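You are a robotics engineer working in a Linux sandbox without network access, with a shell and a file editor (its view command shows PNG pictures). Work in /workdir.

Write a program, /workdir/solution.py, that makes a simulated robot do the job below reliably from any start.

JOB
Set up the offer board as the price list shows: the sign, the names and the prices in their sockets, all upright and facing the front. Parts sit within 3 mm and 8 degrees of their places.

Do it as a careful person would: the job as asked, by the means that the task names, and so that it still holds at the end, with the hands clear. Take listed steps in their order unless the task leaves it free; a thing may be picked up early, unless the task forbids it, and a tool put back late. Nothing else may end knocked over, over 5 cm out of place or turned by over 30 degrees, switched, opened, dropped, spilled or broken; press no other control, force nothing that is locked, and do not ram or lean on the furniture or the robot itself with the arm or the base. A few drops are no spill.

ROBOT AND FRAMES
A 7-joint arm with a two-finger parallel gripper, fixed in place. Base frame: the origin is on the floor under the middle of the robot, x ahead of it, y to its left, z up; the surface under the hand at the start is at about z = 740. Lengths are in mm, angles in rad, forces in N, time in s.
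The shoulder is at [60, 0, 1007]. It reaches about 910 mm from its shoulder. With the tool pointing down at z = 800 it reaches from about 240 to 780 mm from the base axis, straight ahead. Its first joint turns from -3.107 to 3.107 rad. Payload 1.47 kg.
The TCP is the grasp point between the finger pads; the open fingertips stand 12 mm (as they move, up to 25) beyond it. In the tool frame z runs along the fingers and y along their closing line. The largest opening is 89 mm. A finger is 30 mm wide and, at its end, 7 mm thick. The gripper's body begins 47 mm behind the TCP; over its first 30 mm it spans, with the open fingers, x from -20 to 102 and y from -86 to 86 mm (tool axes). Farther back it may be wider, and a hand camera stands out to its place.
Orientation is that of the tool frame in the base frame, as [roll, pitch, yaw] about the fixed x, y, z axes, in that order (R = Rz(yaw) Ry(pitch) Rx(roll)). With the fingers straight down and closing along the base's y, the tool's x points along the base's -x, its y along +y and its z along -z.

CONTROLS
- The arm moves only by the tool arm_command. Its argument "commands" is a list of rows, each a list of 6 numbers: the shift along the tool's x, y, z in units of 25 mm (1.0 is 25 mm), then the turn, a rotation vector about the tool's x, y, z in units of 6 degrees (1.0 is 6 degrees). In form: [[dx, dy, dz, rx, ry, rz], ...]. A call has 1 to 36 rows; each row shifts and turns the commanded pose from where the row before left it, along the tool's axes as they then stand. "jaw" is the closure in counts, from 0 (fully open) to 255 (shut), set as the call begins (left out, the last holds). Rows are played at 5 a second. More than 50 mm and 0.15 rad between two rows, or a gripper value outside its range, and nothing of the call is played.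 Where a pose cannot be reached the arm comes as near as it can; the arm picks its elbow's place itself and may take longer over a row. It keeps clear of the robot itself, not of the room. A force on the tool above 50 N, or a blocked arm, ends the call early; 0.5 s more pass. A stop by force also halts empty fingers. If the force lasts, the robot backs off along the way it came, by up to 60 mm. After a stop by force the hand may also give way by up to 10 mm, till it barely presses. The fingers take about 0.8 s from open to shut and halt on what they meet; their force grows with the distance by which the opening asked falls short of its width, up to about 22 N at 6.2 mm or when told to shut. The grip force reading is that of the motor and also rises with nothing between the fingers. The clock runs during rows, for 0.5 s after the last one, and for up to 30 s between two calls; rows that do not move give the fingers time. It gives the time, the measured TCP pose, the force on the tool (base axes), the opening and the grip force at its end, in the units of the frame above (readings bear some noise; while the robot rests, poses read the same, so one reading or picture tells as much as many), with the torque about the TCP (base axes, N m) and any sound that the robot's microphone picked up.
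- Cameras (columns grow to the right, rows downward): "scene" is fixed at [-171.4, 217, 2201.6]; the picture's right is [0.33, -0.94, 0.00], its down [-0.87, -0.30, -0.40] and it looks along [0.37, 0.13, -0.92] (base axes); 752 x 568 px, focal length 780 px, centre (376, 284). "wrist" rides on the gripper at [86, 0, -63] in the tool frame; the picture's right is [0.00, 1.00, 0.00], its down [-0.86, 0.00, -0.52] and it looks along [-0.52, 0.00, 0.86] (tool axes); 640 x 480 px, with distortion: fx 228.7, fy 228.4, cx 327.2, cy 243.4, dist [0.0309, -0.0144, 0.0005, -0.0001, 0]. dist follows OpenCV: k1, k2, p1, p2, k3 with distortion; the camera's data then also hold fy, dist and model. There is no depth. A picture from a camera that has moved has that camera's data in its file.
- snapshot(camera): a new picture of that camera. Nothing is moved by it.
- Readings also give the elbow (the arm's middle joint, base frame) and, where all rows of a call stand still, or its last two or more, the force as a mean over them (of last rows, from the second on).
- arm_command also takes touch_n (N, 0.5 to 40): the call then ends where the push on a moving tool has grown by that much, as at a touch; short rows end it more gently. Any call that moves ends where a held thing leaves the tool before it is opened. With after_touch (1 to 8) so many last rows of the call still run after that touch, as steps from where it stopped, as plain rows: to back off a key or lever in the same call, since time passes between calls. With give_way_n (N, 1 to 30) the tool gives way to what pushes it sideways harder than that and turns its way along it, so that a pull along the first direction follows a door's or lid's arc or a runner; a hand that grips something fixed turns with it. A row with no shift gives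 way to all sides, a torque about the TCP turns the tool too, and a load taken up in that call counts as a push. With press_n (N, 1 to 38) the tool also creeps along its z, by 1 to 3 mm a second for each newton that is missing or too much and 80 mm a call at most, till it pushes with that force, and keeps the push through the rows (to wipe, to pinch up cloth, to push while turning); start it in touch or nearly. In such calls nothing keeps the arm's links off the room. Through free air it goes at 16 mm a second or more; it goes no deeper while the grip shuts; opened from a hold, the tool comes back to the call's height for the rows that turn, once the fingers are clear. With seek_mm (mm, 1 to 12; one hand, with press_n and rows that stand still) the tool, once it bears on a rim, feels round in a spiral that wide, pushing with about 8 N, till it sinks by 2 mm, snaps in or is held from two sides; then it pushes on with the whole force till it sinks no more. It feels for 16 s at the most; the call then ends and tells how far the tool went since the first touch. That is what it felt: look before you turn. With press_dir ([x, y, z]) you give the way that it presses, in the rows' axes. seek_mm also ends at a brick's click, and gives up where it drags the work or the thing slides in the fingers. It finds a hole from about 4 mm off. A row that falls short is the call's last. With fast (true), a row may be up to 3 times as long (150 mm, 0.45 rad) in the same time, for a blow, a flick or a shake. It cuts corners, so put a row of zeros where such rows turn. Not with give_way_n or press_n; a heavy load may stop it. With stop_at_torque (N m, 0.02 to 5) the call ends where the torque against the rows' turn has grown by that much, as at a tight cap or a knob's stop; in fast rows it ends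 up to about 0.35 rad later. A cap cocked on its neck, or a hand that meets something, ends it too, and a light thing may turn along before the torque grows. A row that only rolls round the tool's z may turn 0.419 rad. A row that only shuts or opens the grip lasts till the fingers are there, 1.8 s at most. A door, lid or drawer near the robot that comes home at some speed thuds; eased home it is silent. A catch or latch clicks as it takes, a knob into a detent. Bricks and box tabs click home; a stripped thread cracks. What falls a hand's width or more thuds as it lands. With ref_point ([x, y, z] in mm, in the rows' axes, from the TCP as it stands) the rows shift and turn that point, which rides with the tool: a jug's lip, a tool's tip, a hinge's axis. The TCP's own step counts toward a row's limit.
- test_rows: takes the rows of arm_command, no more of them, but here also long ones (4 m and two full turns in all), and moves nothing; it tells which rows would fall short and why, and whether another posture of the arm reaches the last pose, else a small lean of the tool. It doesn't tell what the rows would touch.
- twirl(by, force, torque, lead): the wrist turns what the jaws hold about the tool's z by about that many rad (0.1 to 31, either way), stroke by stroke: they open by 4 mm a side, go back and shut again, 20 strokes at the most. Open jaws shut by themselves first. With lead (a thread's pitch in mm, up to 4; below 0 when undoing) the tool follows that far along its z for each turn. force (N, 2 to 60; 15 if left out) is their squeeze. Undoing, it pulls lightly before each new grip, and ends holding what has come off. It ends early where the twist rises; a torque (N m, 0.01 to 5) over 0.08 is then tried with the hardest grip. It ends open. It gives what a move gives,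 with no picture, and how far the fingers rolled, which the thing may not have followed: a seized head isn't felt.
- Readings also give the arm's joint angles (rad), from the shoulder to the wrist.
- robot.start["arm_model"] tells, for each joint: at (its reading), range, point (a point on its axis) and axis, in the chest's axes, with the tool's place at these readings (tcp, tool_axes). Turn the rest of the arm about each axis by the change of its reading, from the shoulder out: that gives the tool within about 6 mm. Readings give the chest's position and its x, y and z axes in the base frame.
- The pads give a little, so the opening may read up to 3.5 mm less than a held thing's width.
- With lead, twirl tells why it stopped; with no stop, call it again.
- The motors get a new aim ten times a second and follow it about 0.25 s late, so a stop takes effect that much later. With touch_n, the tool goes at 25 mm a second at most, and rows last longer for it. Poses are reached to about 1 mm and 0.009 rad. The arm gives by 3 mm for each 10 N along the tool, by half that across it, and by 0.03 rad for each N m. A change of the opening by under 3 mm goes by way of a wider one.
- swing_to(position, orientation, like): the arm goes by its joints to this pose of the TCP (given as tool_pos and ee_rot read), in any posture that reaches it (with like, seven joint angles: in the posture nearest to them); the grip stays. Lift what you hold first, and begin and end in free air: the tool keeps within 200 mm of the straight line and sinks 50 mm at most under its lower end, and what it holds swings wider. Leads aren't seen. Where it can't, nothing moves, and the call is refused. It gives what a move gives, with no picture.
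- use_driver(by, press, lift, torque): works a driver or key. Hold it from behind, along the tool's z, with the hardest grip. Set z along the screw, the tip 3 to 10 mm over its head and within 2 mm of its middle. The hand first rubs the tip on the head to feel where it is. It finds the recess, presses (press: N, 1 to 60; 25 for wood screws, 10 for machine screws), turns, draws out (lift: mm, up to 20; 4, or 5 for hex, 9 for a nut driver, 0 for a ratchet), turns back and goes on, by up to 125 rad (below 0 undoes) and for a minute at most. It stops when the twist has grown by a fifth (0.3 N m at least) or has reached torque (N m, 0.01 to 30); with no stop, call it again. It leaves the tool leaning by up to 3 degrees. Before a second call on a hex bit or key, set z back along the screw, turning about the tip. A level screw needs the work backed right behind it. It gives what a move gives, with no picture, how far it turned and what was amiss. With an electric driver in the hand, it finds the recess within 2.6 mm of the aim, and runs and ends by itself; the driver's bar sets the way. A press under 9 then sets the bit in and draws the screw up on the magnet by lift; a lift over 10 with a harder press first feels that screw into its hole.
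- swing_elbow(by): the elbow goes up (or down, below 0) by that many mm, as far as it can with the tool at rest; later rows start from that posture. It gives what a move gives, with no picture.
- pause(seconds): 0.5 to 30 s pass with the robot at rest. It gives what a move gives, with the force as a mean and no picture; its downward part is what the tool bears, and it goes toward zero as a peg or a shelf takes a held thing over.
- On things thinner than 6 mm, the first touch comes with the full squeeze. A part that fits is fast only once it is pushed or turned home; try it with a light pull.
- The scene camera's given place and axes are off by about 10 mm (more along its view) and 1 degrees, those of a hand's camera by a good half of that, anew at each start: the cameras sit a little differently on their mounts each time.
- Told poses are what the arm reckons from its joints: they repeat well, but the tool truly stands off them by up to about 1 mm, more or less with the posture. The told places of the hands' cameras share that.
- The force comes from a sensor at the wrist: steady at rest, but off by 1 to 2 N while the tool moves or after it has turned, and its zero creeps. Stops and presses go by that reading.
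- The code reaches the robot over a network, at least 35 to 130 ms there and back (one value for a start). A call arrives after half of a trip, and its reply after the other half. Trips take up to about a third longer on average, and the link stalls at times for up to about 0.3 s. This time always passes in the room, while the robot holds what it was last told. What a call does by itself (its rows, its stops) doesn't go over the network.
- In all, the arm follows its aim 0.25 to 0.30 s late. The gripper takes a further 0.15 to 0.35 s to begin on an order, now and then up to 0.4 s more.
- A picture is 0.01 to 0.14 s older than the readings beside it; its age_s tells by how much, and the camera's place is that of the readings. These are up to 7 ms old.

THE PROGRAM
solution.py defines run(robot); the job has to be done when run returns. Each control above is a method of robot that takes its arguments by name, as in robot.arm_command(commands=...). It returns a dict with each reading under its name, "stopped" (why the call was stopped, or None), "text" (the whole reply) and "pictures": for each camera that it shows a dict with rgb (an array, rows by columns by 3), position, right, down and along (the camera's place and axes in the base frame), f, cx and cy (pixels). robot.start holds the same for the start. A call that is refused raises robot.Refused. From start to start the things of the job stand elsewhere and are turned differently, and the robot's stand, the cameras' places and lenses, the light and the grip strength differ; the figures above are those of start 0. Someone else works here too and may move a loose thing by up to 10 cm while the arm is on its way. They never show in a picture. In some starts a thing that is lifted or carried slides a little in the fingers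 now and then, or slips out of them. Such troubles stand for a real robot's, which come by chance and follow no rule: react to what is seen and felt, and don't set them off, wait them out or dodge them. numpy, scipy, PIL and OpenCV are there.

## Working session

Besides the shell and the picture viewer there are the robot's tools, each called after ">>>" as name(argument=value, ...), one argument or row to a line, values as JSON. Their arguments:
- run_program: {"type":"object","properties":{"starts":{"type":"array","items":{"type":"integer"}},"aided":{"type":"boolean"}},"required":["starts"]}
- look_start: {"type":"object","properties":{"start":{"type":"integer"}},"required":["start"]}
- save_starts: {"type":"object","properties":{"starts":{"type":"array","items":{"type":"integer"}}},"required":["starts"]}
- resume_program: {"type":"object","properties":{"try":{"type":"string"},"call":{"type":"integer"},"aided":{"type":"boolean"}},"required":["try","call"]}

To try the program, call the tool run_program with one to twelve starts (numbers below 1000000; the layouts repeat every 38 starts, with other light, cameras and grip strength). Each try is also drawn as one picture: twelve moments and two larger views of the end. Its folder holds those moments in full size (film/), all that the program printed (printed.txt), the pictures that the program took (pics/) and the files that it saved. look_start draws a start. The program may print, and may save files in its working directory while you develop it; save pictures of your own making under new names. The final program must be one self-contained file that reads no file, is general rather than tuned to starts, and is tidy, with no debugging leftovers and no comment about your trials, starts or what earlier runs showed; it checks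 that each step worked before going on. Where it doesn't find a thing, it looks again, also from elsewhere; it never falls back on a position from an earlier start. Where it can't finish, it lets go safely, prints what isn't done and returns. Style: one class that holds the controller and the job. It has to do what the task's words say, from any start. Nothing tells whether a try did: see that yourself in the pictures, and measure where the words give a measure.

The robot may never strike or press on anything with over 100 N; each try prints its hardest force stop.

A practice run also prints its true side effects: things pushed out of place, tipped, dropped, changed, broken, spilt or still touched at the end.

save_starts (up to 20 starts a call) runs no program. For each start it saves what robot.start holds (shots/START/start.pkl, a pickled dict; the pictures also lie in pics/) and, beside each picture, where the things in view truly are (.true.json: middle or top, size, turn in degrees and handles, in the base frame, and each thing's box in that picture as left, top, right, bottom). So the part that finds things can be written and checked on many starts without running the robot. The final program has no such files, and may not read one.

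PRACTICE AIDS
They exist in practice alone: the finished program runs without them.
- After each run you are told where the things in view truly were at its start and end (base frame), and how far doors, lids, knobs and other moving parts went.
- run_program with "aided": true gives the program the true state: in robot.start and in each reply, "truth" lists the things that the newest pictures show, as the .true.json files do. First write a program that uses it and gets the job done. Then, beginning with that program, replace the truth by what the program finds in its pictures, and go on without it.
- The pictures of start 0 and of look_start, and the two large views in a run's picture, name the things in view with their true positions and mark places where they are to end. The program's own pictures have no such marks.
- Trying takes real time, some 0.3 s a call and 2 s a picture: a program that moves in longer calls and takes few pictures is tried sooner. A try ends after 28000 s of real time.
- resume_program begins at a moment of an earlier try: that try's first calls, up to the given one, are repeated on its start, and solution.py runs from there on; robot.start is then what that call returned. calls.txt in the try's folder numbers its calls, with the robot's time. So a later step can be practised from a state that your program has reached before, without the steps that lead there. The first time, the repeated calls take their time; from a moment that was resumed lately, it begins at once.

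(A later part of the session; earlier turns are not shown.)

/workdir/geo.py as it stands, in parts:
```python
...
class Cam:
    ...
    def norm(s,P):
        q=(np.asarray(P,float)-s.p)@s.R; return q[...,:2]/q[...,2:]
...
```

>>> run_program(
  starts=[132760,144462,233065,113122,358164,731434,45191,116506,212759,683119],
  aided=false,
)

```text
start 132760: the program ran to its end; ended at 654 s after 373 calls; force stops 0; side effects: none; picture: runs/027_start132760/film.png
truly, at the start (base frame, mm): offer board middle [450.0, 445.0, 798.0], turned -45.0 degrees; offer sign middle [299.0, 702.0, 772.0], turned -56.0 degrees; soy sauce name block middle [213.0, 422.0, 758.0], turned 33.0 degrees; number seven block middle [407.0, 245.0, 758.0], turned -36.0 degrees; number nine block middle [686.0, 15.0, 758.0], turned 108.0 degrees; number five block middle [702.0, 319.0, 758.0], turned -127.0 degrees; oyster sauce name block middle [274.0, 334.0, 758.0], turned -87.0 degrees; number five block middle [630.0, 230.0, 762.0], turned -159.0 degrees; number eight block middle [687.0, 503.0, 758.0], turned 154.0 degrees; number zero block middle [385.0, 209.0, 758.0], turned 49.0 degrees; sugar name block middle [250.0, 686.0, 762.0], turned -73.0 degrees; number three block middle [618.0, 75.0, 762.0], turned 111.0 degrees; number six block middle [511.0, 83.0, 758.0], turned 109.0 degrees; number zero block middle [766.0, 3.0, 758.0], turned -39.0 degrees; number two block middle [552.0, 163.0, 762.0], turned -65.0 degrees; number one block middle [640.0, 166.0, 762.0], turned -45.0 degrees
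truly, at the end (base frame, mm): offer board middle [450.0, 445.0, 798.0], turned -45.0 degrees; offer sign middle [511.0, 505.0, 874.0], turned -45.0 degrees; soy sauce name block middle [423.0, 522.0, 831.0], turned -45.0 degrees; number seven block middle [483.0, 461.0, 831.0], turned -45.0 degrees; number nine block middle [520.0, 424.0, 831.0], turned -45.0 degrees; number five block middle [548.0, 396.0, 831.0], turned -45.0 degrees; oyster sauce name block middle [382.0, 481.0, 799.0], turned -45.0 degrees; number five block middle [443.0, 420.0, 799.0], turned -45.0 degrees; number eight block middle [479.0, 383.0, 799.0], turned -45.0 degrees; number zero block middle [466.0, 314.0, 767.0], turned -45.0 degrees; sugar name block middle [341.0, 440.0, 767.0], turned -45.0 degrees; number three block middle [400.0, 379.0, 767.0], turned -45.0 degrees; number six block middle [437.0, 343.0, 767.0], turned -45.0 degrees; number zero block middle [507.0, 355.0, 799.0], turned -45.0 degrees; number two block middle [552.0, 163.0, 762.0], turned -65.0 degrees; number tray middle [619.0, 187.0, 746.0], turned -45.0 degrees
The offer board is set up.

start 144462: the program ran to its end; ended at 564 s after 303 calls; force stops 0; side effects: none; picture: runs/027_start144462/film.png
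truly, at the start (base frame, mm): offer board middle [381.0, 457.0, 798.0], turned 36.0 degrees; offer sign middle [174.0, 655.0, 772.0], turned -45.0 degrees; soy sauce name block middle [159.0, 578.0, 762.0], turned -173.0 degrees; number seven block middle [568.0, 179.0, 762.0], turned -22.0 degrees; number nine block middle [260.0, 172.0, 758.0], turned 14.0 degrees; number five block middle [577.0, -87.0, 758.0], turned 74.0 degrees; oyster sauce name block middle [177.0, 318.0, 758.0], turned 35.0 degrees; number five block middle [238.0, 250.0, 758.0], turned 18.0 degrees; number eight block middle [493.0, 117.0, 762.0], turned 88.0 degrees; number zero block middle [666.0, 406.0, 758.0], turned -11.0 degrees; sugar name block middle [120.0, 357.0, 758.0], turned -98.0 degrees; number three block middle [305.0, 251.0, 758.0], turned -20.0 degrees; number six block middle [450.0, 2.0, 758.0], turned -41.0 degrees; number zero block middle [380.0, 61.0, 758.0], turned -173.0 degrees
truly, at the end (base frame, mm): offer board middle [381.0, 457.0, 798.0], turned 36.0 degrees; offer sign middle [330.0, 527.0, 874.0], turned 36.0 degrees; soy sauce name block middle [300.0, 441.0, 831.0], turned 36.0 degrees; number seven block middle [371.0, 492.0, 831.0], turned 36.0 degrees; number nine block middle [412.0, 522.0, 831.0], turned 36.0 degrees; number five block middle [445.0, 546.0, 831.0], turned 36.0 degrees; oyster sauce name block middle [334.0, 395.0, 799.0], turned 36.0 degrees; number five block middle [404.0, 445.0, 799.0], turned 36.0 degrees; number eight block middle [447.0, 476.0, 799.0], turned 36.0 degrees; number zero block middle [512.0, 451.0, 767.0], turned 36.0 degrees; sugar name block middle [368.0, 348.0, 767.0], turned 36.0 degrees; number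 three block middle [438.0, 398.0, 767.0], turned 36.0 degrees; number six block middle [480.0, 428.0, 767.0], turned 36.0 degrees; number zero block middle [479.0, 499.0, 799.0], turned 36.0 degrees; number two block middle [440.0, 133.0, 762.0], turned -65.0 degrees; number tray middle [507.0, 158.0, 746.0], turned -45.0 degrees
The offer board is set up.

start 233065: the program ran to its end; ended at 528 s after 308 calls; force stops 0; side effects: none; picture: runs/027_start233065/film.png
truly, at the start (base frame, mm): offer board middle [271.0, 502.0, 798.0], turned -40.0 degrees; offer sign middle [158.0, 752.0, 772.0], turned -45.0 degrees; soy sauce name block middle [166.0, 390.0, 758.0], turned -30.0 degrees; number seven block middle [540.0, 189.0, 762.0], turned 75.0 degrees; number nine block middle [220.0, 319.0, 758.0], turned 66.0 degrees; number five block middle [476.0, 387.0, 762.0], turned -42.0 degrees; oyster sauce name block middle [103.0, 622.0, 762.0], turned 45.0 degrees; number five block middle [387.0, 664.0, 758.0], turned -36.0 degrees; number eight block middle [285.0, 228.0, 758.0], turned -6.0 degrees; number zero block middle [662.0, 148.0, 758.0], turned 145.0 degrees; sugar name block middle [98.0, 734.0, 762.0], turned -48.0 degrees; number three block middle [564.0, 284.0, 762.0], turned 136.0 degrees; number six block middle [436.0, 321.0, 762.0], turned -99.0 degrees; number zero block middle [361.0, 173.0, 758.0], turned 8.0 degrees; vinegar name block middle [23.0, 659.0, 762.0], turned -51.0 degrees; name tray middle [81.0, 675.0, 746.0], turned -45.0 degrees
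truly, at the end (base frame, mm): offer board middle [271.0, 502.0, 798.0], turned -40.0 degrees; offer sign middle [327.0, 568.0, 874.0], turned -40.0 degrees; soy sauce name block middle [237.0, 577.0, 831.0], turned -40.0 degrees; number seven block middle [302.0, 521.0, 831.0], turned -40.0 degrees; number nine block middle [342.0, 488.0, 831.0], turned -40.0 degrees; number five block middle [266.0, 476.0, 799.0], turned -39.0 degrees; oyster sauce name block middle [199.0, 531.0, 799.0], turned -40.0 degrees; number five block middle [373.0, 463.0, 831.0], turned -40.0 degrees; number eight block middle [305.0, 443.0, 799.0], turned -40.0 degrees; number zero block middle [337.0, 418.0, 799.0], turned -39.0 degrees; sugar name block middle [162.0, 487.0, 767.0], turned -40.0 degrees; number three block middle [229.0, 432.0, 767.0], turned -40.0 degrees; number six block middle [269.0, 399.0, 767.0], turned -40.0 degrees; number zero block middle [299.0, 372.0, 767.0], turned -40.0 degrees; number two block middle [410.0, 233.0, 762.0], turned -65.0 degrees; number tray middle [477.0, 258.0, 746.0], turned -45.0 degrees
The offer board is set up.

start 113122: the program ran to its end; ended at 563 s after 311 calls; force stops 0; side effects: none; picture: runs/027_start113122/film.png
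truly, at the start (base frame, mm): offer board middle [373.0, 383.0, 798.0], turned -45.0 degrees; offer sign middle [228.0, 612.0, 772.0], turned -47.0 degrees; soy sauce name block middle [169.0, 517.0, 762.0], turned -44.0 degrees; number seven block middle [353.0, 117.0, 758.0], turned 110.0 degrees; number nine block middle [554.0, 165.0, 762.0], turned -161.0 degrees; number five block middle [703.0, 41.0, 758.0], turned -65.0 degrees; oyster sauce name block middle [173.0, 348.0, 758.0], turned -124.0 degrees; number five block middle [658.0, -16.0, 758.0], turned -95.0 degrees; number eight block middle [566.0, -95.0, 758.0], turned -24.0 degrees; number zero block middle [705.0, -62.0, 758.0], turned -174.0 degrees; sugar name block middle [197.0, 562.0, 762.0], turned -33.0 degrees; number three block middle [354.0, 180.0, 758.0], turned -11.0 degrees; number six block middle [444.0, -24.0, 758.0], turned 93.0 degrees; number zero block middle [324.0, 219.0, 758.0], turned 62.0 degrees; vinegar name block middle [89.0, 525.0, 762.0], turned -53.0 degrees; name tray middle [148.0, 539.0, 746.0], turned -47.0 degrees
truly, at the end (base frame, mm): offer board middle [373.0, 383.0, 798.0], turned -45.0 degrees; offer sign middle [435.0, 443.0, 874.0], turned -45.0 degrees; soy sauce name block middle [346.0, 459.0, 831.0], turned -45.0 degrees; number seven block middle [407.0, 399.0, 831.0], turned -45.0 degrees; number nine block middle [443.0, 362.0, 831.0], turned -45.0 degrees; number five block middle [365.0, 357.0, 799.0], turned -45.0 degrees; oyster sauce name block middle [304.0, 418.0, 799.0], turned -45.0 degrees; number five block middle [472.0, 334.0, 831.0], turned -45.0 degrees; number eight block middle [402.0, 321.0, 799.0], turned -45.0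 degrees; number zero block middle [431.0, 293.0, 799.0], turned -45.0 degrees; sugar name block middle [263.0, 378.0, 767.0], turned -45.0 degrees; number three block middle [324.0, 317.0, 767.0], turned -45.0 degrees; number six block middle [361.0, 279.0, 767.0], turned -45.0 degrees; number zero block middle [389.0, 252.0, 767.0], turned -45.0 degrees; number two block middle [481.0, 92.0, 762.0], turned -65.0 degrees; number tray middle [548.0, 117.0, 746.0], turned -45.0 degrees
The offer board is set up.

start 358164: the program ran to its end; ended at 649 s after 361 calls; force stops 0; side effects: none; picture: runs/027_start358164/film.png
truly, at the start (base frame, mm): offer board middle [334.0, 420.0, 798.0], turned -46.0 degrees; offer sign middle [193.0, 646.0, 772.0], turned -45.0 degrees; soy sauce name block middle [142.0, 350.0, 758.0], turned -163.0 degrees; number seven block middle [260.0, 212.0, 758.0], turned 133.0 degrees; number nine block middle [585.0, 288.0, 758.0], turned -169.0 degrees; number five block middle [535.0, 45.0, 762.0], turned 37.0 degrees; oyster sauce name block middle [231.0, 280.0, 758.0], turned 21.0 degrees; number five block middle [633.0, 17.0, 758.0], turned 61.0 degrees; number eight block middle [571.0, 83.0, 762.0], turned -94.0 degrees; number zero block middle [359.0, 214.0, 749.0], turned -135.0 degrees; sugar name block middle [88.0, 655.0, 762.0], turned -131.0 degrees; number three block middle [386.0, 70.0, 758.0], turned 172.0 degrees; number six block middle [487.0, -6.0, 758.0], turned 141.0 degrees; number zero block middle [524.0, -84.0, 758.0], turned -106.0 degrees; number two block middle [445.0, 127.0, 762.0], turned -65.0 degrees; number one block middle [534.0, 131.0, 762.0], turned -45.0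 degrees
truly, at the end (base frame, mm): offer board middle [334.0, 420.0, 798.0], turned -46.0 degrees; offer sign middle [396.0, 480.0, 874.0], turned -46.0 degrees; soy sauce name block middle [308.0, 497.0, 831.0], turned -46.0 degrees; number seven block middle [368.0, 436.0, 831.0], turned -46.0 degrees; number nine block middle [404.0, 398.0, 831.0], turned -46.0 degrees; number five block middle [327.0, 395.0, 799.0], turned -45.0 degrees; oyster sauce name block middle [267.0, 456.0, 799.0], turned -46.0 degrees; number five block middle [432.0, 370.0, 831.0], turned -46.0 degrees; number eight block middle [362.0, 358.0, 799.0], turned -46.0 degrees; number zero block middle [349.0, 289.0, 767.0], turned -45.0 degrees; sugar name block middle [225.0, 416.0, 767.0], turned -46.0 degrees; number three block middle [284.0, 355.0, 767.0], turned -46.0 degrees; number six block middle [321.0, 318.0, 767.0], turned -46.0 degrees; number zero block middle [390.0, 329.0, 799.0], turned -46.0 degrees; vinegar name block middle [58.0, 553.0, 762.0], turned -51.0 degrees; name tray middle [117.0, 569.0, 746.0], turned -45.0 degrees
The offer board is set up.

start 731434: the program ran to its end; ended at 591 s after 335 calls; force stops 0; side effects: none; picture: runs/027_start731434/film.png
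truly, at the start (base frame, mm): offer board middle [437.0, 506.0, 798.0], turned -49.0 degrees; offer sign middle [264.0, 716.0, 772.0], turned -45.0 degrees; soy sauce name block middle [175.0, 558.0, 762.0], turned -150.0 degrees; number seven block middle [547.0, 320.0, 762.0], turned 124.0 degrees; number nine block middle [777.0, 117.0, 758.0], turned 74.0 degrees; number five block middle [647.0, 27.0, 758.0], turned -109.0 degrees; oyster sauce name block middle [230.0, 402.0, 758.0], turned -18.0 degrees; number five block middle [709.0, 91.0, 758.0], turned -18.0 degrees; number eight block middle [661.0, 495.0, 758.0], turned 94.0 degrees; number zero block middle [364.0, 334.0, 758.0], turned -121.0 degrees; sugar name block middle [136.0, 453.0, 758.0], turned 161.0 degrees; number three block middle [306.0, 335.0, 758.0], turned 27.0 degrees; number six block middle [356.0, 256.0, 758.0], turned -127.0 degrees; number zero block middle [401.0, 153.0, 758.0], turned 6.0 degrees; number two block middle [516.0, 198.0, 762.0], turned -65.0 degrees; number one block middle [605.0, 202.0, 762.0], turned -45.0 degrees
truly, at the end (base frame, mm): offer board middle [437.0, 506.0, 798.0], turned -49.0 degrees; offer sign middle [503.0, 564.0, 874.0], turned -49.0 degrees; soy sauce name block middle [415.0, 585.0, 831.0], turned -49.0 degrees; number seven block middle [472.0, 520.0, 831.0], turned -48.0 degrees; number nine block middle [506.0, 481.0, 831.0], turned -48.0 degrees; number five block middle [533.0, 452.0, 831.0], turned -49.0 degrees; oyster sauce name block middle [372.0, 547.0, 799.0], turned -49.0 degrees; number five block middle [429.0, 482.0, 799.0], turned -49.0 degrees; number eight block middle [463.0, 443.0, 799.0], turned -49.0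 degrees; number zero block middle [445.0, 375.0, 767.0], turned -48.0 degrees; sugar name block middle [328.0, 508.0, 767.0], turned -48.0 degrees; number three block middle [385.0, 444.0, 767.0], turned -49.0 degrees; number six block middle [419.0, 405.0, 767.0], turned -49.0 degrees; number zero block middle [490.0, 413.0, 799.0], turned -48.0 degrees; number two block middle [516.0, 198.0, 762.0], turned -65.0 degrees; name tray middle [187.0, 640.0, 746.0], turned -45.0 degrees
The offer board is set up.

start 45191: the program ran to its end; ended at 572 s after 310 calls; force stops 0; side effects: none; picture: runs/027_start45191/film.png
truly, at the start (base frame, mm): offer board middle [375.0, 364.0, 798.0], turned -42.0 degrees; offer sign middle [228.0, 610.0, 772.0], turned -45.0 degrees; soy sauce name block middle [240.0, 270.0, 758.0], turned 128.0 degrees; number seven block middle [656.0, 11.0, 758.0], turned -42.0 degrees; number nine block middle [594.0, 191.0, 762.0], turned 1.0 degrees; number five block middle [543.0, 178.0, 762.0], turned 33.0 degrees; oyster sauce name block middle [276.0, 186.0, 758.0], turned -136.0 degrees; number five block middle [602.0, 281.0, 758.0], turned 171.0 degrees; number eight block middle [666.0, 402.0, 758.0], turned 162.0 degrees; number zero block middle [450.0, 161.0, 762.0], turned -50.0 degrees; sugar name block middle [82.0, 714.0, 758.0], turned 23.0 degrees; number three block middle [639.0, -68.0, 758.0], turned -172.0 degrees; number six block middle [361.0, 88.0, 758.0], turned -166.0 degrees; number zero block middle [491.0, 182.0, 762.0], turned 89.0 degrees; number two block middle [481.0, 92.0, 762.0], turned -65.0 degrees; number one block middle [569.0, 95.0, 762.0], turned -45.0 degrees
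truly, at the end (base frame, mm): offer board middle [423.0, 395.0, 798.0], turned -45.0 degrees; offer sign middle [485.0, 457.0, 874.0], turned -45.0 degrees; soy sauce name block middle [396.0, 473.0, 831.0], turned -45.0 degrees; number seven block middle [456.0, 412.0, 831.0], turned -45.0 degrees; number nine block middle [492.0, 375.0, 831.0], turned -45.0 degrees; number five block middle [521.0, 346.0, 831.0], turned -46.0 degrees; oyster sauce name block middle [355.0, 432.0, 799.0], turned -46.0 degrees; number five block middle [415.0, 371.0, 799.0], turned -45.0 degrees; number eight block middle [451.0, 334.0, 799.0], turned -45.0 degrees; number zero block middle [480.0, 305.0, 799.0], turned -45.0 degrees; sugar name block middle [314.0, 392.0, 767.0], turned -45.0 degrees; number three block middle [374.0, 330.0, 767.0], turned -45.0 degrees; number six block middle [410.0, 292.0, 767.0], turned -46.0 degrees; number zero block middle [439.0, 264.0, 767.0], turned -45.0 degrees; number two block middle [481.0, 92.0, 762.0], turned -65.0 degrees; number tray middle [548.0, 117.0, 746.0], turned -45.0 degrees
The offer board is set up.

start 116506: the program ran to its end; ended at 605 s after 349 calls; force stops 0; side effects: none; picture: runs/027_start116506/film.png
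truly, at the start (base frame, mm): offer board middle [270.0, 490.0, 798.0], turned -46.0 degrees; offer sign middle [103.0, 720.0, 772.0], turned -45.0 degrees; soy sauce name block middle [138.0, 785.0, 758.0], turned -49.0 degrees; number seven block middle [276.0, 183.0, 758.0], turned -50.0 degrees; number nine block middle [210.0, 232.0, 758.0], turned 153.0 degrees; number five block middle [485.0, 377.0, 758.0], turned -153.0 degrees; oyster sauce name block middle [40.0, 413.0, 758.0], turned -78.0 degrees; number five block middle [575.0, 254.0, 758.0], turned -49.0 degrees; number eight block middle [339.0, 101.0, 758.0], turned 81.0 degrees; number zero block middle [481.0, -5.0, 758.0], turned 132.0 degrees; sugar name block middle [23.0, 669.0, 762.0], turned 137.0 degrees; number three block middle [231.0, 278.0, 758.0], turned 67.0 degrees; number six block middle [524.0, 464.0, 758.0], turned -57.0 degrees; number zero block middle [580.0, 432.0, 758.0], turned 141.0 degrees; number one block middle [463.0, 202.0, 762.0], turned -45.0 degrees; number two block middle [375.0, 198.0, 762.0], turned -65.0 degrees
truly, at the end (base frame, mm): offer board middle [270.0, 490.0, 798.0], turned -46.0 degrees; offer sign middle [332.0, 551.0, 874.0], turned -46.0 degrees; soy sauce name block middle [244.0, 568.0, 831.0], turned -46.0 degrees; number seven block middle [303.0, 507.0, 831.0], turned -46.0 degrees; number nine block middle [339.0, 468.0, 831.0], turned -46.0 degrees; number five block middle [261.0, 466.0, 799.0], turned -46.0 degrees; oyster sauce name block middle [202.0, 527.0, 799.0], turned -45.0 degrees; number five block middle [367.0, 440.0, 831.0], turned -46.0 degrees; number eight block middle [298.0, 429.0, 799.0], turned -46.0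 degrees; number zero block middle [326.0, 400.0, 799.0], turned -46.0 degrees; sugar name block middle [160.0, 487.0, 767.0], turned -46.0 degrees; number three block middle [220.0, 426.0, 767.0], turned -46.0 degrees; number six block middle [257.0, 388.0, 767.0], turned -46.0 degrees; number zero block middle [284.0, 360.0, 767.0], turned -46.0 degrees; vinegar name block middle [-32.0, 627.0, 762.0], turned -51.0 degrees; name tray middle [27.0, 644.0, 746.0], turned -45.0 degrees
The offer board is set up.

start 212759: the program ran to its end; ended at 540 s after 299 calls; force stops 0; side effects: none; picture: runs/027_start212759/film.png
truly, at the start (base frame, mm): offer board middle [422.0, 335.0, 798.0], turned -41.0 degrees; offer sign middle [249.0, 580.0, 772.0], turned -51.0 degrees; soy sauce name block middle [247.0, 256.0, 758.0], turned -25.0 degrees; number seven block middle [380.0, 172.0, 758.0], turned -85.0 degrees; number nine block middle [552.0, 144.0, 762.0], turned -115.0 degrees; number five block middle [476.0, -9.0, 758.0], turned -79.0 degrees; oyster sauce name block middle [294.0, 191.0, 758.0], turned -140.0 degrees; number five block middle [691.0, -169.0, 758.0], turned -119.0 degrees; number eight block middle [619.0, -118.0, 758.0], turned -64.0 degrees; number zero block middle [752.0, 307.0, 758.0], turned 19.0 degrees; sugar name block middle [191.0, 552.0, 762.0], turned 126.0 degrees; number three block middle [623.0, 515.0, 758.0], turned 29.0 degrees; number six block middle [392.0, 53.0, 758.0], turned -17.0 degrees; number zero block middle [547.0, 10.0, 762.0], turned 120.0 degrees; number two block middle [516.0, 57.0, 762.0], turned -65.0 degrees; number tray middle [583.0, 81.0, 746.0], turned -45.0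 degrees
truly, at the end (base frame, mm): offer board middle [422.0, 335.0, 798.0], turned -41.0 degrees; offer sign middle [479.0, 400.0, 874.0], turned -41.0 degrees; soy sauce name block middle [389.0, 410.0, 831.0], turned -40.0 degrees; number seven block middle [454.0, 352.0, 831.0], turned -41.0 degrees; number nine block middle [494.0, 319.0, 831.0], turned -41.0 degrees; number five block middle [417.0, 309.0, 799.0], turned -41.0 degrees; oyster sauce name block middle [351.0, 366.0, 799.0], turned -41.0 degrees; number five block middle [523.0, 293.0, 831.0], turned -41.0 degrees; number eight block middle [456.0, 275.0, 799.0], turned -41.0 degrees; number zero block middle [486.0, 248.0, 799.0], turned -41.0 degrees; sugar name block middle [313.0, 321.0, 767.0], turned -41.0 degrees; number three block middle [378.0, 266.0, 767.0], turned -41.0 degrees; number six block middle [418.0, 231.0, 767.0], turned -41.0 degrees; number zero block middle [447.0, 205.0, 767.0], turned -41.0 degrees; name tray middle [165.0, 512.0, 746.0], turned -51.0 degrees; vinegar name block middle [105.0, 502.0, 762.0], turned -57.0 degrees
The offer board is set up.

start 683119: the program ran to its end; ended at 652 s after 348 calls; force stops 0; side effects: none; picture: runs/027_start683119/film.png
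truly, at the start (base frame, mm): offer board middle [527.0, 105.0, 798.0], turned -4.0 degrees; offer sign middle [537.0, 388.0, 772.0], turned -89.0 degrees; soy sauce name block middle [320.0, 337.0, 762.0], turned -81.0 degrees; number seven block middle [343.0, 43.0, 758.0], turned 100.0 degrees; number nine block middle [557.0, -171.0, 758.0], turned -118.0 degrees; number five block middle [256.0, -249.0, 758.0], turned 177.0 degrees; oyster sauce name block middle [610.0, 276.0, 758.0], turned 114.0 degrees; number five block middle [309.0, -390.0, 758.0], turned -137.0 degrees; number eight block middle [260.0, -173.0, 758.0], turned 115.0 degrees; number zero block middle [256.0, -118.0, 758.0], turned 1.0 degrees; sugar name block middle [290.0, 176.0, 758.0], turned -60.0 degrees; number three block middle [690.0, -181.0, 758.0], turned 47.0 degrees; number six block middle [346.0, -457.0, 758.0], turned -172.0 degrees; number zero block middle [354.0, -2.0, 758.0], turned 180.0 degrees; number one block middle [414.0, -214.0, 762.0], turned -102.0 degrees; number four block middle [465.0, -287.0, 762.0], turned -96.0 degrees
truly, at the end (base frame, mm): offer board middle [527.0, 105.0, 798.0], turned -4.0 degrees; offer sign middle [533.0, 192.0, 874.0], turned -4.0 degrees; soy sauce name block middle [456.0, 144.0, 831.0], turned -4.0 degrees; number seven block middle [542.0, 139.0, 831.0], turned -3.0 degrees; number nine block middle [593.0, 135.0, 831.0], turned -4.0 degrees; number five block middle [538.0, 80.0, 799.0], turned -4.0 degrees; oyster sauce name block middle [451.0, 86.0, 799.0], turned -4.0 degrees; number five block middle [633.0, 133.0, 831.0], turned -4.0 degrees; number eight block middle [589.0, 77.0, 799.0], turned -4.0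 degrees; number zero block middle [629.0, 75.0, 799.0], turned -4.0 degrees; sugar name block middle [448.0, 29.0, 767.0], turned -4.0 degrees; number three block middle [533.0, 22.0, 767.0], turned -4.0 degrees; number six block middle [585.0, 19.0, 767.0], turned -4.0 degrees; number zero block middle [626.0, 17.0, 767.0], turned -4.0 degrees; number two block middle [363.0, -142.0, 762.0], turned -122.0 degrees; number tray middle [420.0, -185.0, 746.0], turned -102.0 degrees
'SUGAR': the part cannot be set in as it is held
The offer board is set up.
```

```bash
cd /workdir && cat > vu.py <<'E'
"""measures typed-in end truth (board, then sign soy 7 9 5 oyster 5 8 0 sugar 3 6 0 as x y z yaw) against the sockets"""
import sys,numpy as np
ORDER=['sign','soy','7','9','5','oyster','5','8','0','sugar','3','6','0']
W=['sugar','3','6','0','oyster','5','8','0','soy','7','9','5','sign']
S=[(x,-81+58*k,767+32*k) for k in range(3) for x in (-74,12,64,104)]+[(0,87,874)]
for line in open(sys.argv[1]):
    start,b,*parts=line.strip().split(';'); bx,by,yaw=map(float,b.split()); a=np.radians(yaw)
    P=np.array([p.split() for p in parts],float); assert len(P)==13; worst=[0,0]
    for w,(x,y,z) in zip(W,S):
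        p=np.array([bx+x*np.cos(a)-y*np.sin(a),by+x*np.sin(a)+y*np.cos(a),z])
        q=min((q for n,q in zip(ORDER,P) if n==w),key=lambda q:np.linalg.norm(q[:3]-p))
        worst=np.maximum(worst,[np.linalg.norm(q[:3]-p),abs((q[3]-yaw+180)%360-180)])
    print(start,'ok' if worst[0]<3 and worst[1]<8 else 'BAD',worst.round(1))
E
cat > ends.txt <<'E'
132760;450 445 -45;511 505 874 -45;423 522 831 -45;483 461 831 -45;520 424 831 -45;548 396 831 -45;382 481 799 -45;443 420 799 -45;479 383 799 -45;466 314 767 -45;341 440 767 -45;400 379 767 -45;437 343 767 -45;507 355 799 -45
144462;381 457 36;330 527 874 36;300 441 831 36;371 492 831 36;412 522 831 36;445 546 831 36;334 395 799 36;404 445 799 36;447 476 799 36;512 451 767 36;368 348 767 36;438 398 767 36;480 428 767 36;479 499 799 36
233065;271 502 -40;327 568 874 -40;237 577 831 -40;302 521 831 -40;342 488 831 -40;266 476 799 -39;199 531 799 -40;373 463 831 -40;305 443 799 -40;337 418 799 -39;162 487 767 -40;229 432 767 -40;269 399 767 -40;299 372 767 -40
113122;373 383 -45;435 443 874 -45;346 459 831 -45;407 399 831 -45;443 362 831 -45;365 357 799 -45;304 418 799 -45;472 334 831 -45;402 321 799 -45;431 293 799 -45;263 378 767 -45;324 317 767 -45;361 279 767 -45;389 252 767 -45
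358164;334 420 -46;396 480 874 -46;308 497 831 -46;368 436 831 -46;404 398 831 -46;327 395 799 -45;267 456 799 -46;432 370 831 -46;362 358 799 -46;349 289 767 -45;225 416 767 -46;284 355 767 -46;321 318 767 -46;390 329 799 -46
731434;437 506 -49;503 564 874 -49;415 585 831 -49;472 520 831 -48;506 481 831 -48;533 452 831 -49;372 547 799 -49;429 482 799 -49;463 443 799 -49;445 375 767 -48;328 508 767 -48;385 444 767 -49;419 405 767 -49;490 413 799 -48
45191;423 395 -45;485 457 874 -45;396 473 831 -45;456 412 831 -45;492 375 831 -45;521 346 831 -46;355 432 799 -46;415 371 799 -45;451 334 799 -45;480 305 799 -45;314 392 767 -45;374 330 767 -45;410 292 767 -46;439 264 767 -45
116506;270 490 -46;332 551 874 -46;244 568 831 -46;303 507 831 -46;339 468 831 -46;261 466 799 -46;202 527 799 -45;367 440 831 -46;298 429 799 -46;326 400 799 -46;160 487 767 -46;220 426 767 -46;257 388 767 -46;284 360 767 -46
212759;422 335 -41;479 400 874 -41;389 410 831 -40;454 352 831 -41;494 319 831 -41;417 309 799 -41;351 366 799 -41;523 293 831 -41;456 275 799 -41;486 248 799 -41;313 321 767 -41;378 266 767 -41;418 231 767 -41;447 205 767 -41
683119;527 105 -4;533 192 874 -4;456 144 831 -4;542 139 831 -3;593 135 831 -4;538 80 799 -4;451 86 799 -4;633 133 831 -4;589 77 799 -4;629 75 799 -4;448 29 767 -4;533 22 767 -4;585 19 767 -4;626 17 767 -4
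E
python vu.py ends.txt; ls runs/027_start45191 runs/027_start45191/film; ls runs/027_start45191/pics | tail -4; head -50 runs/027_start45191/calls.txt | cut -c1-140
```

```text
132760 ok [1.6 0. ]
144462 ok [1.8 0. ]
233065 ok [1.2 1. ]
113122 ok [1.6 0. ]
358164 ok [1.6 1. ]
731434 ok [2.2 1. ]
45191 ok [2. 1.]
116506 ok [1.4 1. ]
212759 ok [1.5 1. ]
683119 ok [1.4 1. ]
runs/027_start45191:
calls.txt
film
film.png
pics
printed.txt
solution.py

runs/027_start45191/film:
00_0s.png
01_23s.png
02_49s.png
03_87s.png
04_112s.png
05_143s.png
06_179s.png
07_227s.png
08_285s.png
09_379s.png
10_470s.png
11_572s.png
349_wrist.json
349_wrist.png
352_wrist.json
352_wrist.png
1 1.2 s arm_command
2 5.2 s swing_to
3 5.3 s snapshot
4 8.1 s swing_to
5 8.1 s snapshot
6 10.2 s swing_to
7 10.3 s snapshot
8 13.2 s swing_to
9 13.3 s snapshot
10 15.9 s swing_to
11 16.0 s snapshot
12 16.9 s test_rows
13 22.7 s arm_command
14 22.8 s snapshot
15 23.1 s test_rows
16 28.1 s arm_command
17 28.2 s snapshot
18 28.4 s test_rows
19 33.1 s arm_command
20 33.2 s snapshot
21 33.4 s test_rows
22 36.9 s arm_command
23 37.0 s snapshot
24 42.4 s test_rows
25 46.2 s arm_command
26 46.4 s snapshot
27 47.0 s test_rows
28 49.5 s arm_command
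29 49.6 s snapshot
30 50.1 s test_rows
31 54.0 s arm_command
32 54.0 s snapshot
33 54.4 s test_rows
34 58.6 s arm_command
35 58.7 s snapshot
36 60.5 s arm_command
37 60.7 s test_rows
38 63.9 s arm_command
39 64.0 s snapshot
40 66.5 s arm_command
41 67.3 s arm_command
42 70.5 s arm_command
43 72.4 s arm_command
44 73.6 s arm_command
45 73.7 s test_rows
46 78.6 s arm_command
47 78.7 s snapshot
48 80.3 s arm_command
49 86.8 s arm_command
50 88.9 s arm_command
```

```bash
cd /workdir && cat > mont.py <<'E'
import sys,glob,cv2,numpy as np
ims=[]
for r in sorted(glob.glob('runs/%s_start*'%sys.argv[1])):
    f=sorted(glob.glob(r+'/pics/*_wrist.png'),key=lambda f:int(f.split('/')[-1].split('_')[0]))[-1]
    im=cv2.imread(f)[0:400,70:570].copy(); cv2.putText(im,r.split('start')[1],(5,25),0,.8,(0,255,0),2); ims.append(im)
while len(ims)%4: ims.append(np.zeros_like(ims[0]))
cv2.imwrite('tmp/m.png',np.vstack([np.hstack(ims[i:i+4]) for i in range(0,len(ims),4)]))
E
python mont.py 027; python -c "
import cv2,glob,numpy as np
F=sorted(glob.glob('runs/027_start45191/film/*.png'))[:6]
I=[cv2.imread(f) for f in F]; print(I[0].shape)
I=[cv2.putText(cv2.resize(i,(600,int(600*i.shape[0]/i.shape[1]))),f.split('/')[-1],(5,25),0,.8,(0,255,0),2) for i,f in zip(I,F)]
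cv2.imwrite('tmp/a.png',np.vstack([np.hstack(I[:3]),np.hstack(I[3:])]))"; ls runs/027_start45191/pics | sort -n | head -30 | tr '\n' ' '
```

```text
(400, 640, 3)
000_scene.json 000_scene.png 000_wrist.json 000_wrist.png 004_wrist.json 004_wrist.png 006_wrist.json 006_wrist.png 009_wrist.json 009_wrist.png 011_wrist.json 011_wrist.png 014_wrist.json 014_wrist.png 018_wrist.json 018_wrist.png 022_wrist.json 022_wrist.png 026_wrist.json 026_wrist.png 029_wrist.json 029_wrist.png 033_wrist.json 033_wrist.png 037_wrist.json 037_wrist.png 040_wrist.json 040_wrist.png 044_wrist.json 044_wrist.png 
```

View /workdir/tmp/a.png

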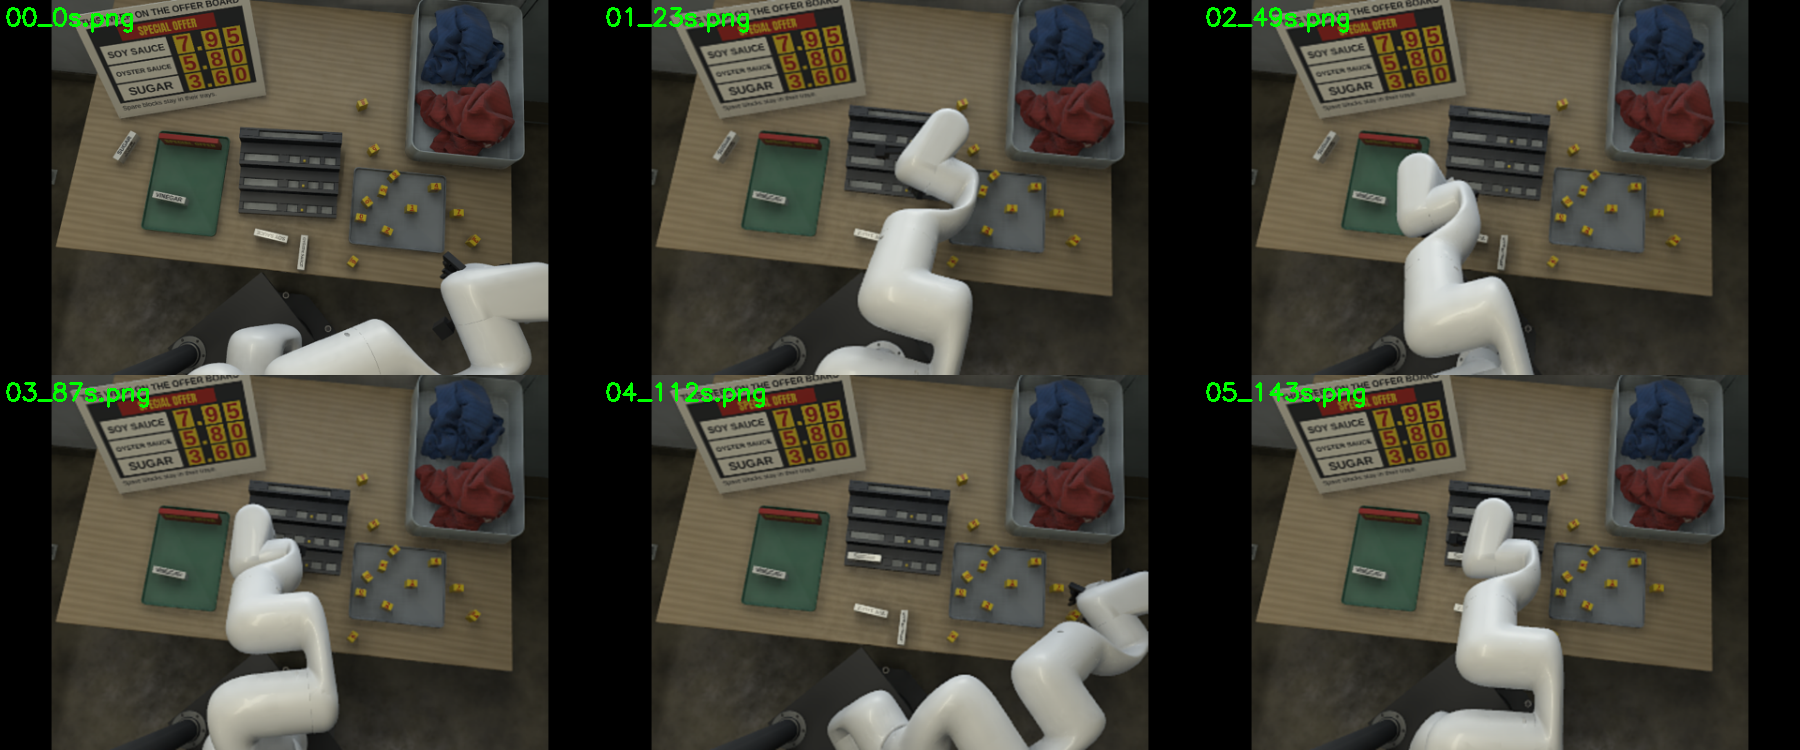

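View /workdir/tmp/m.png

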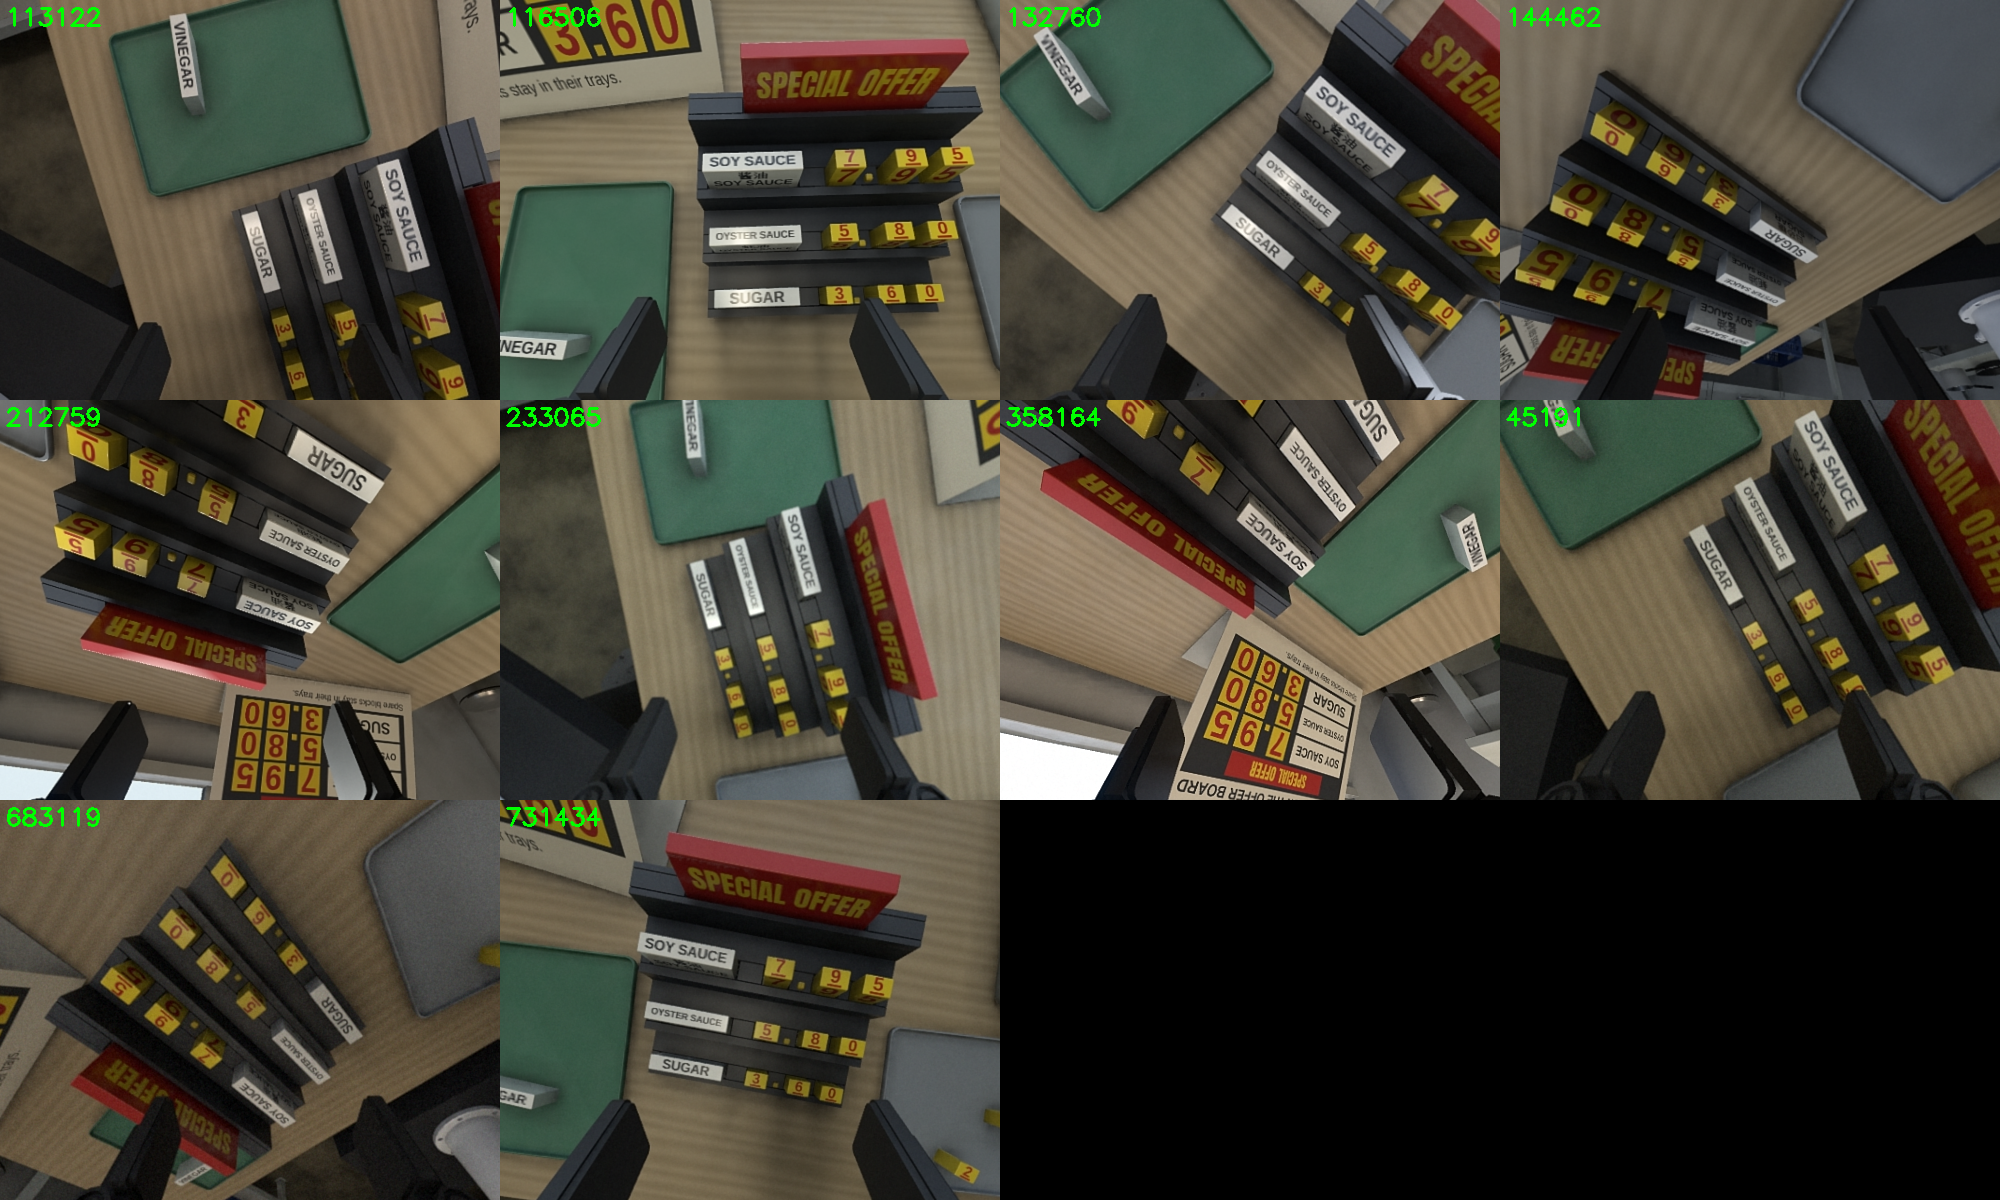

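```bash
cd /workdir; cmp solution.py tmp/final_1.py && echo same
```

```text
same
```

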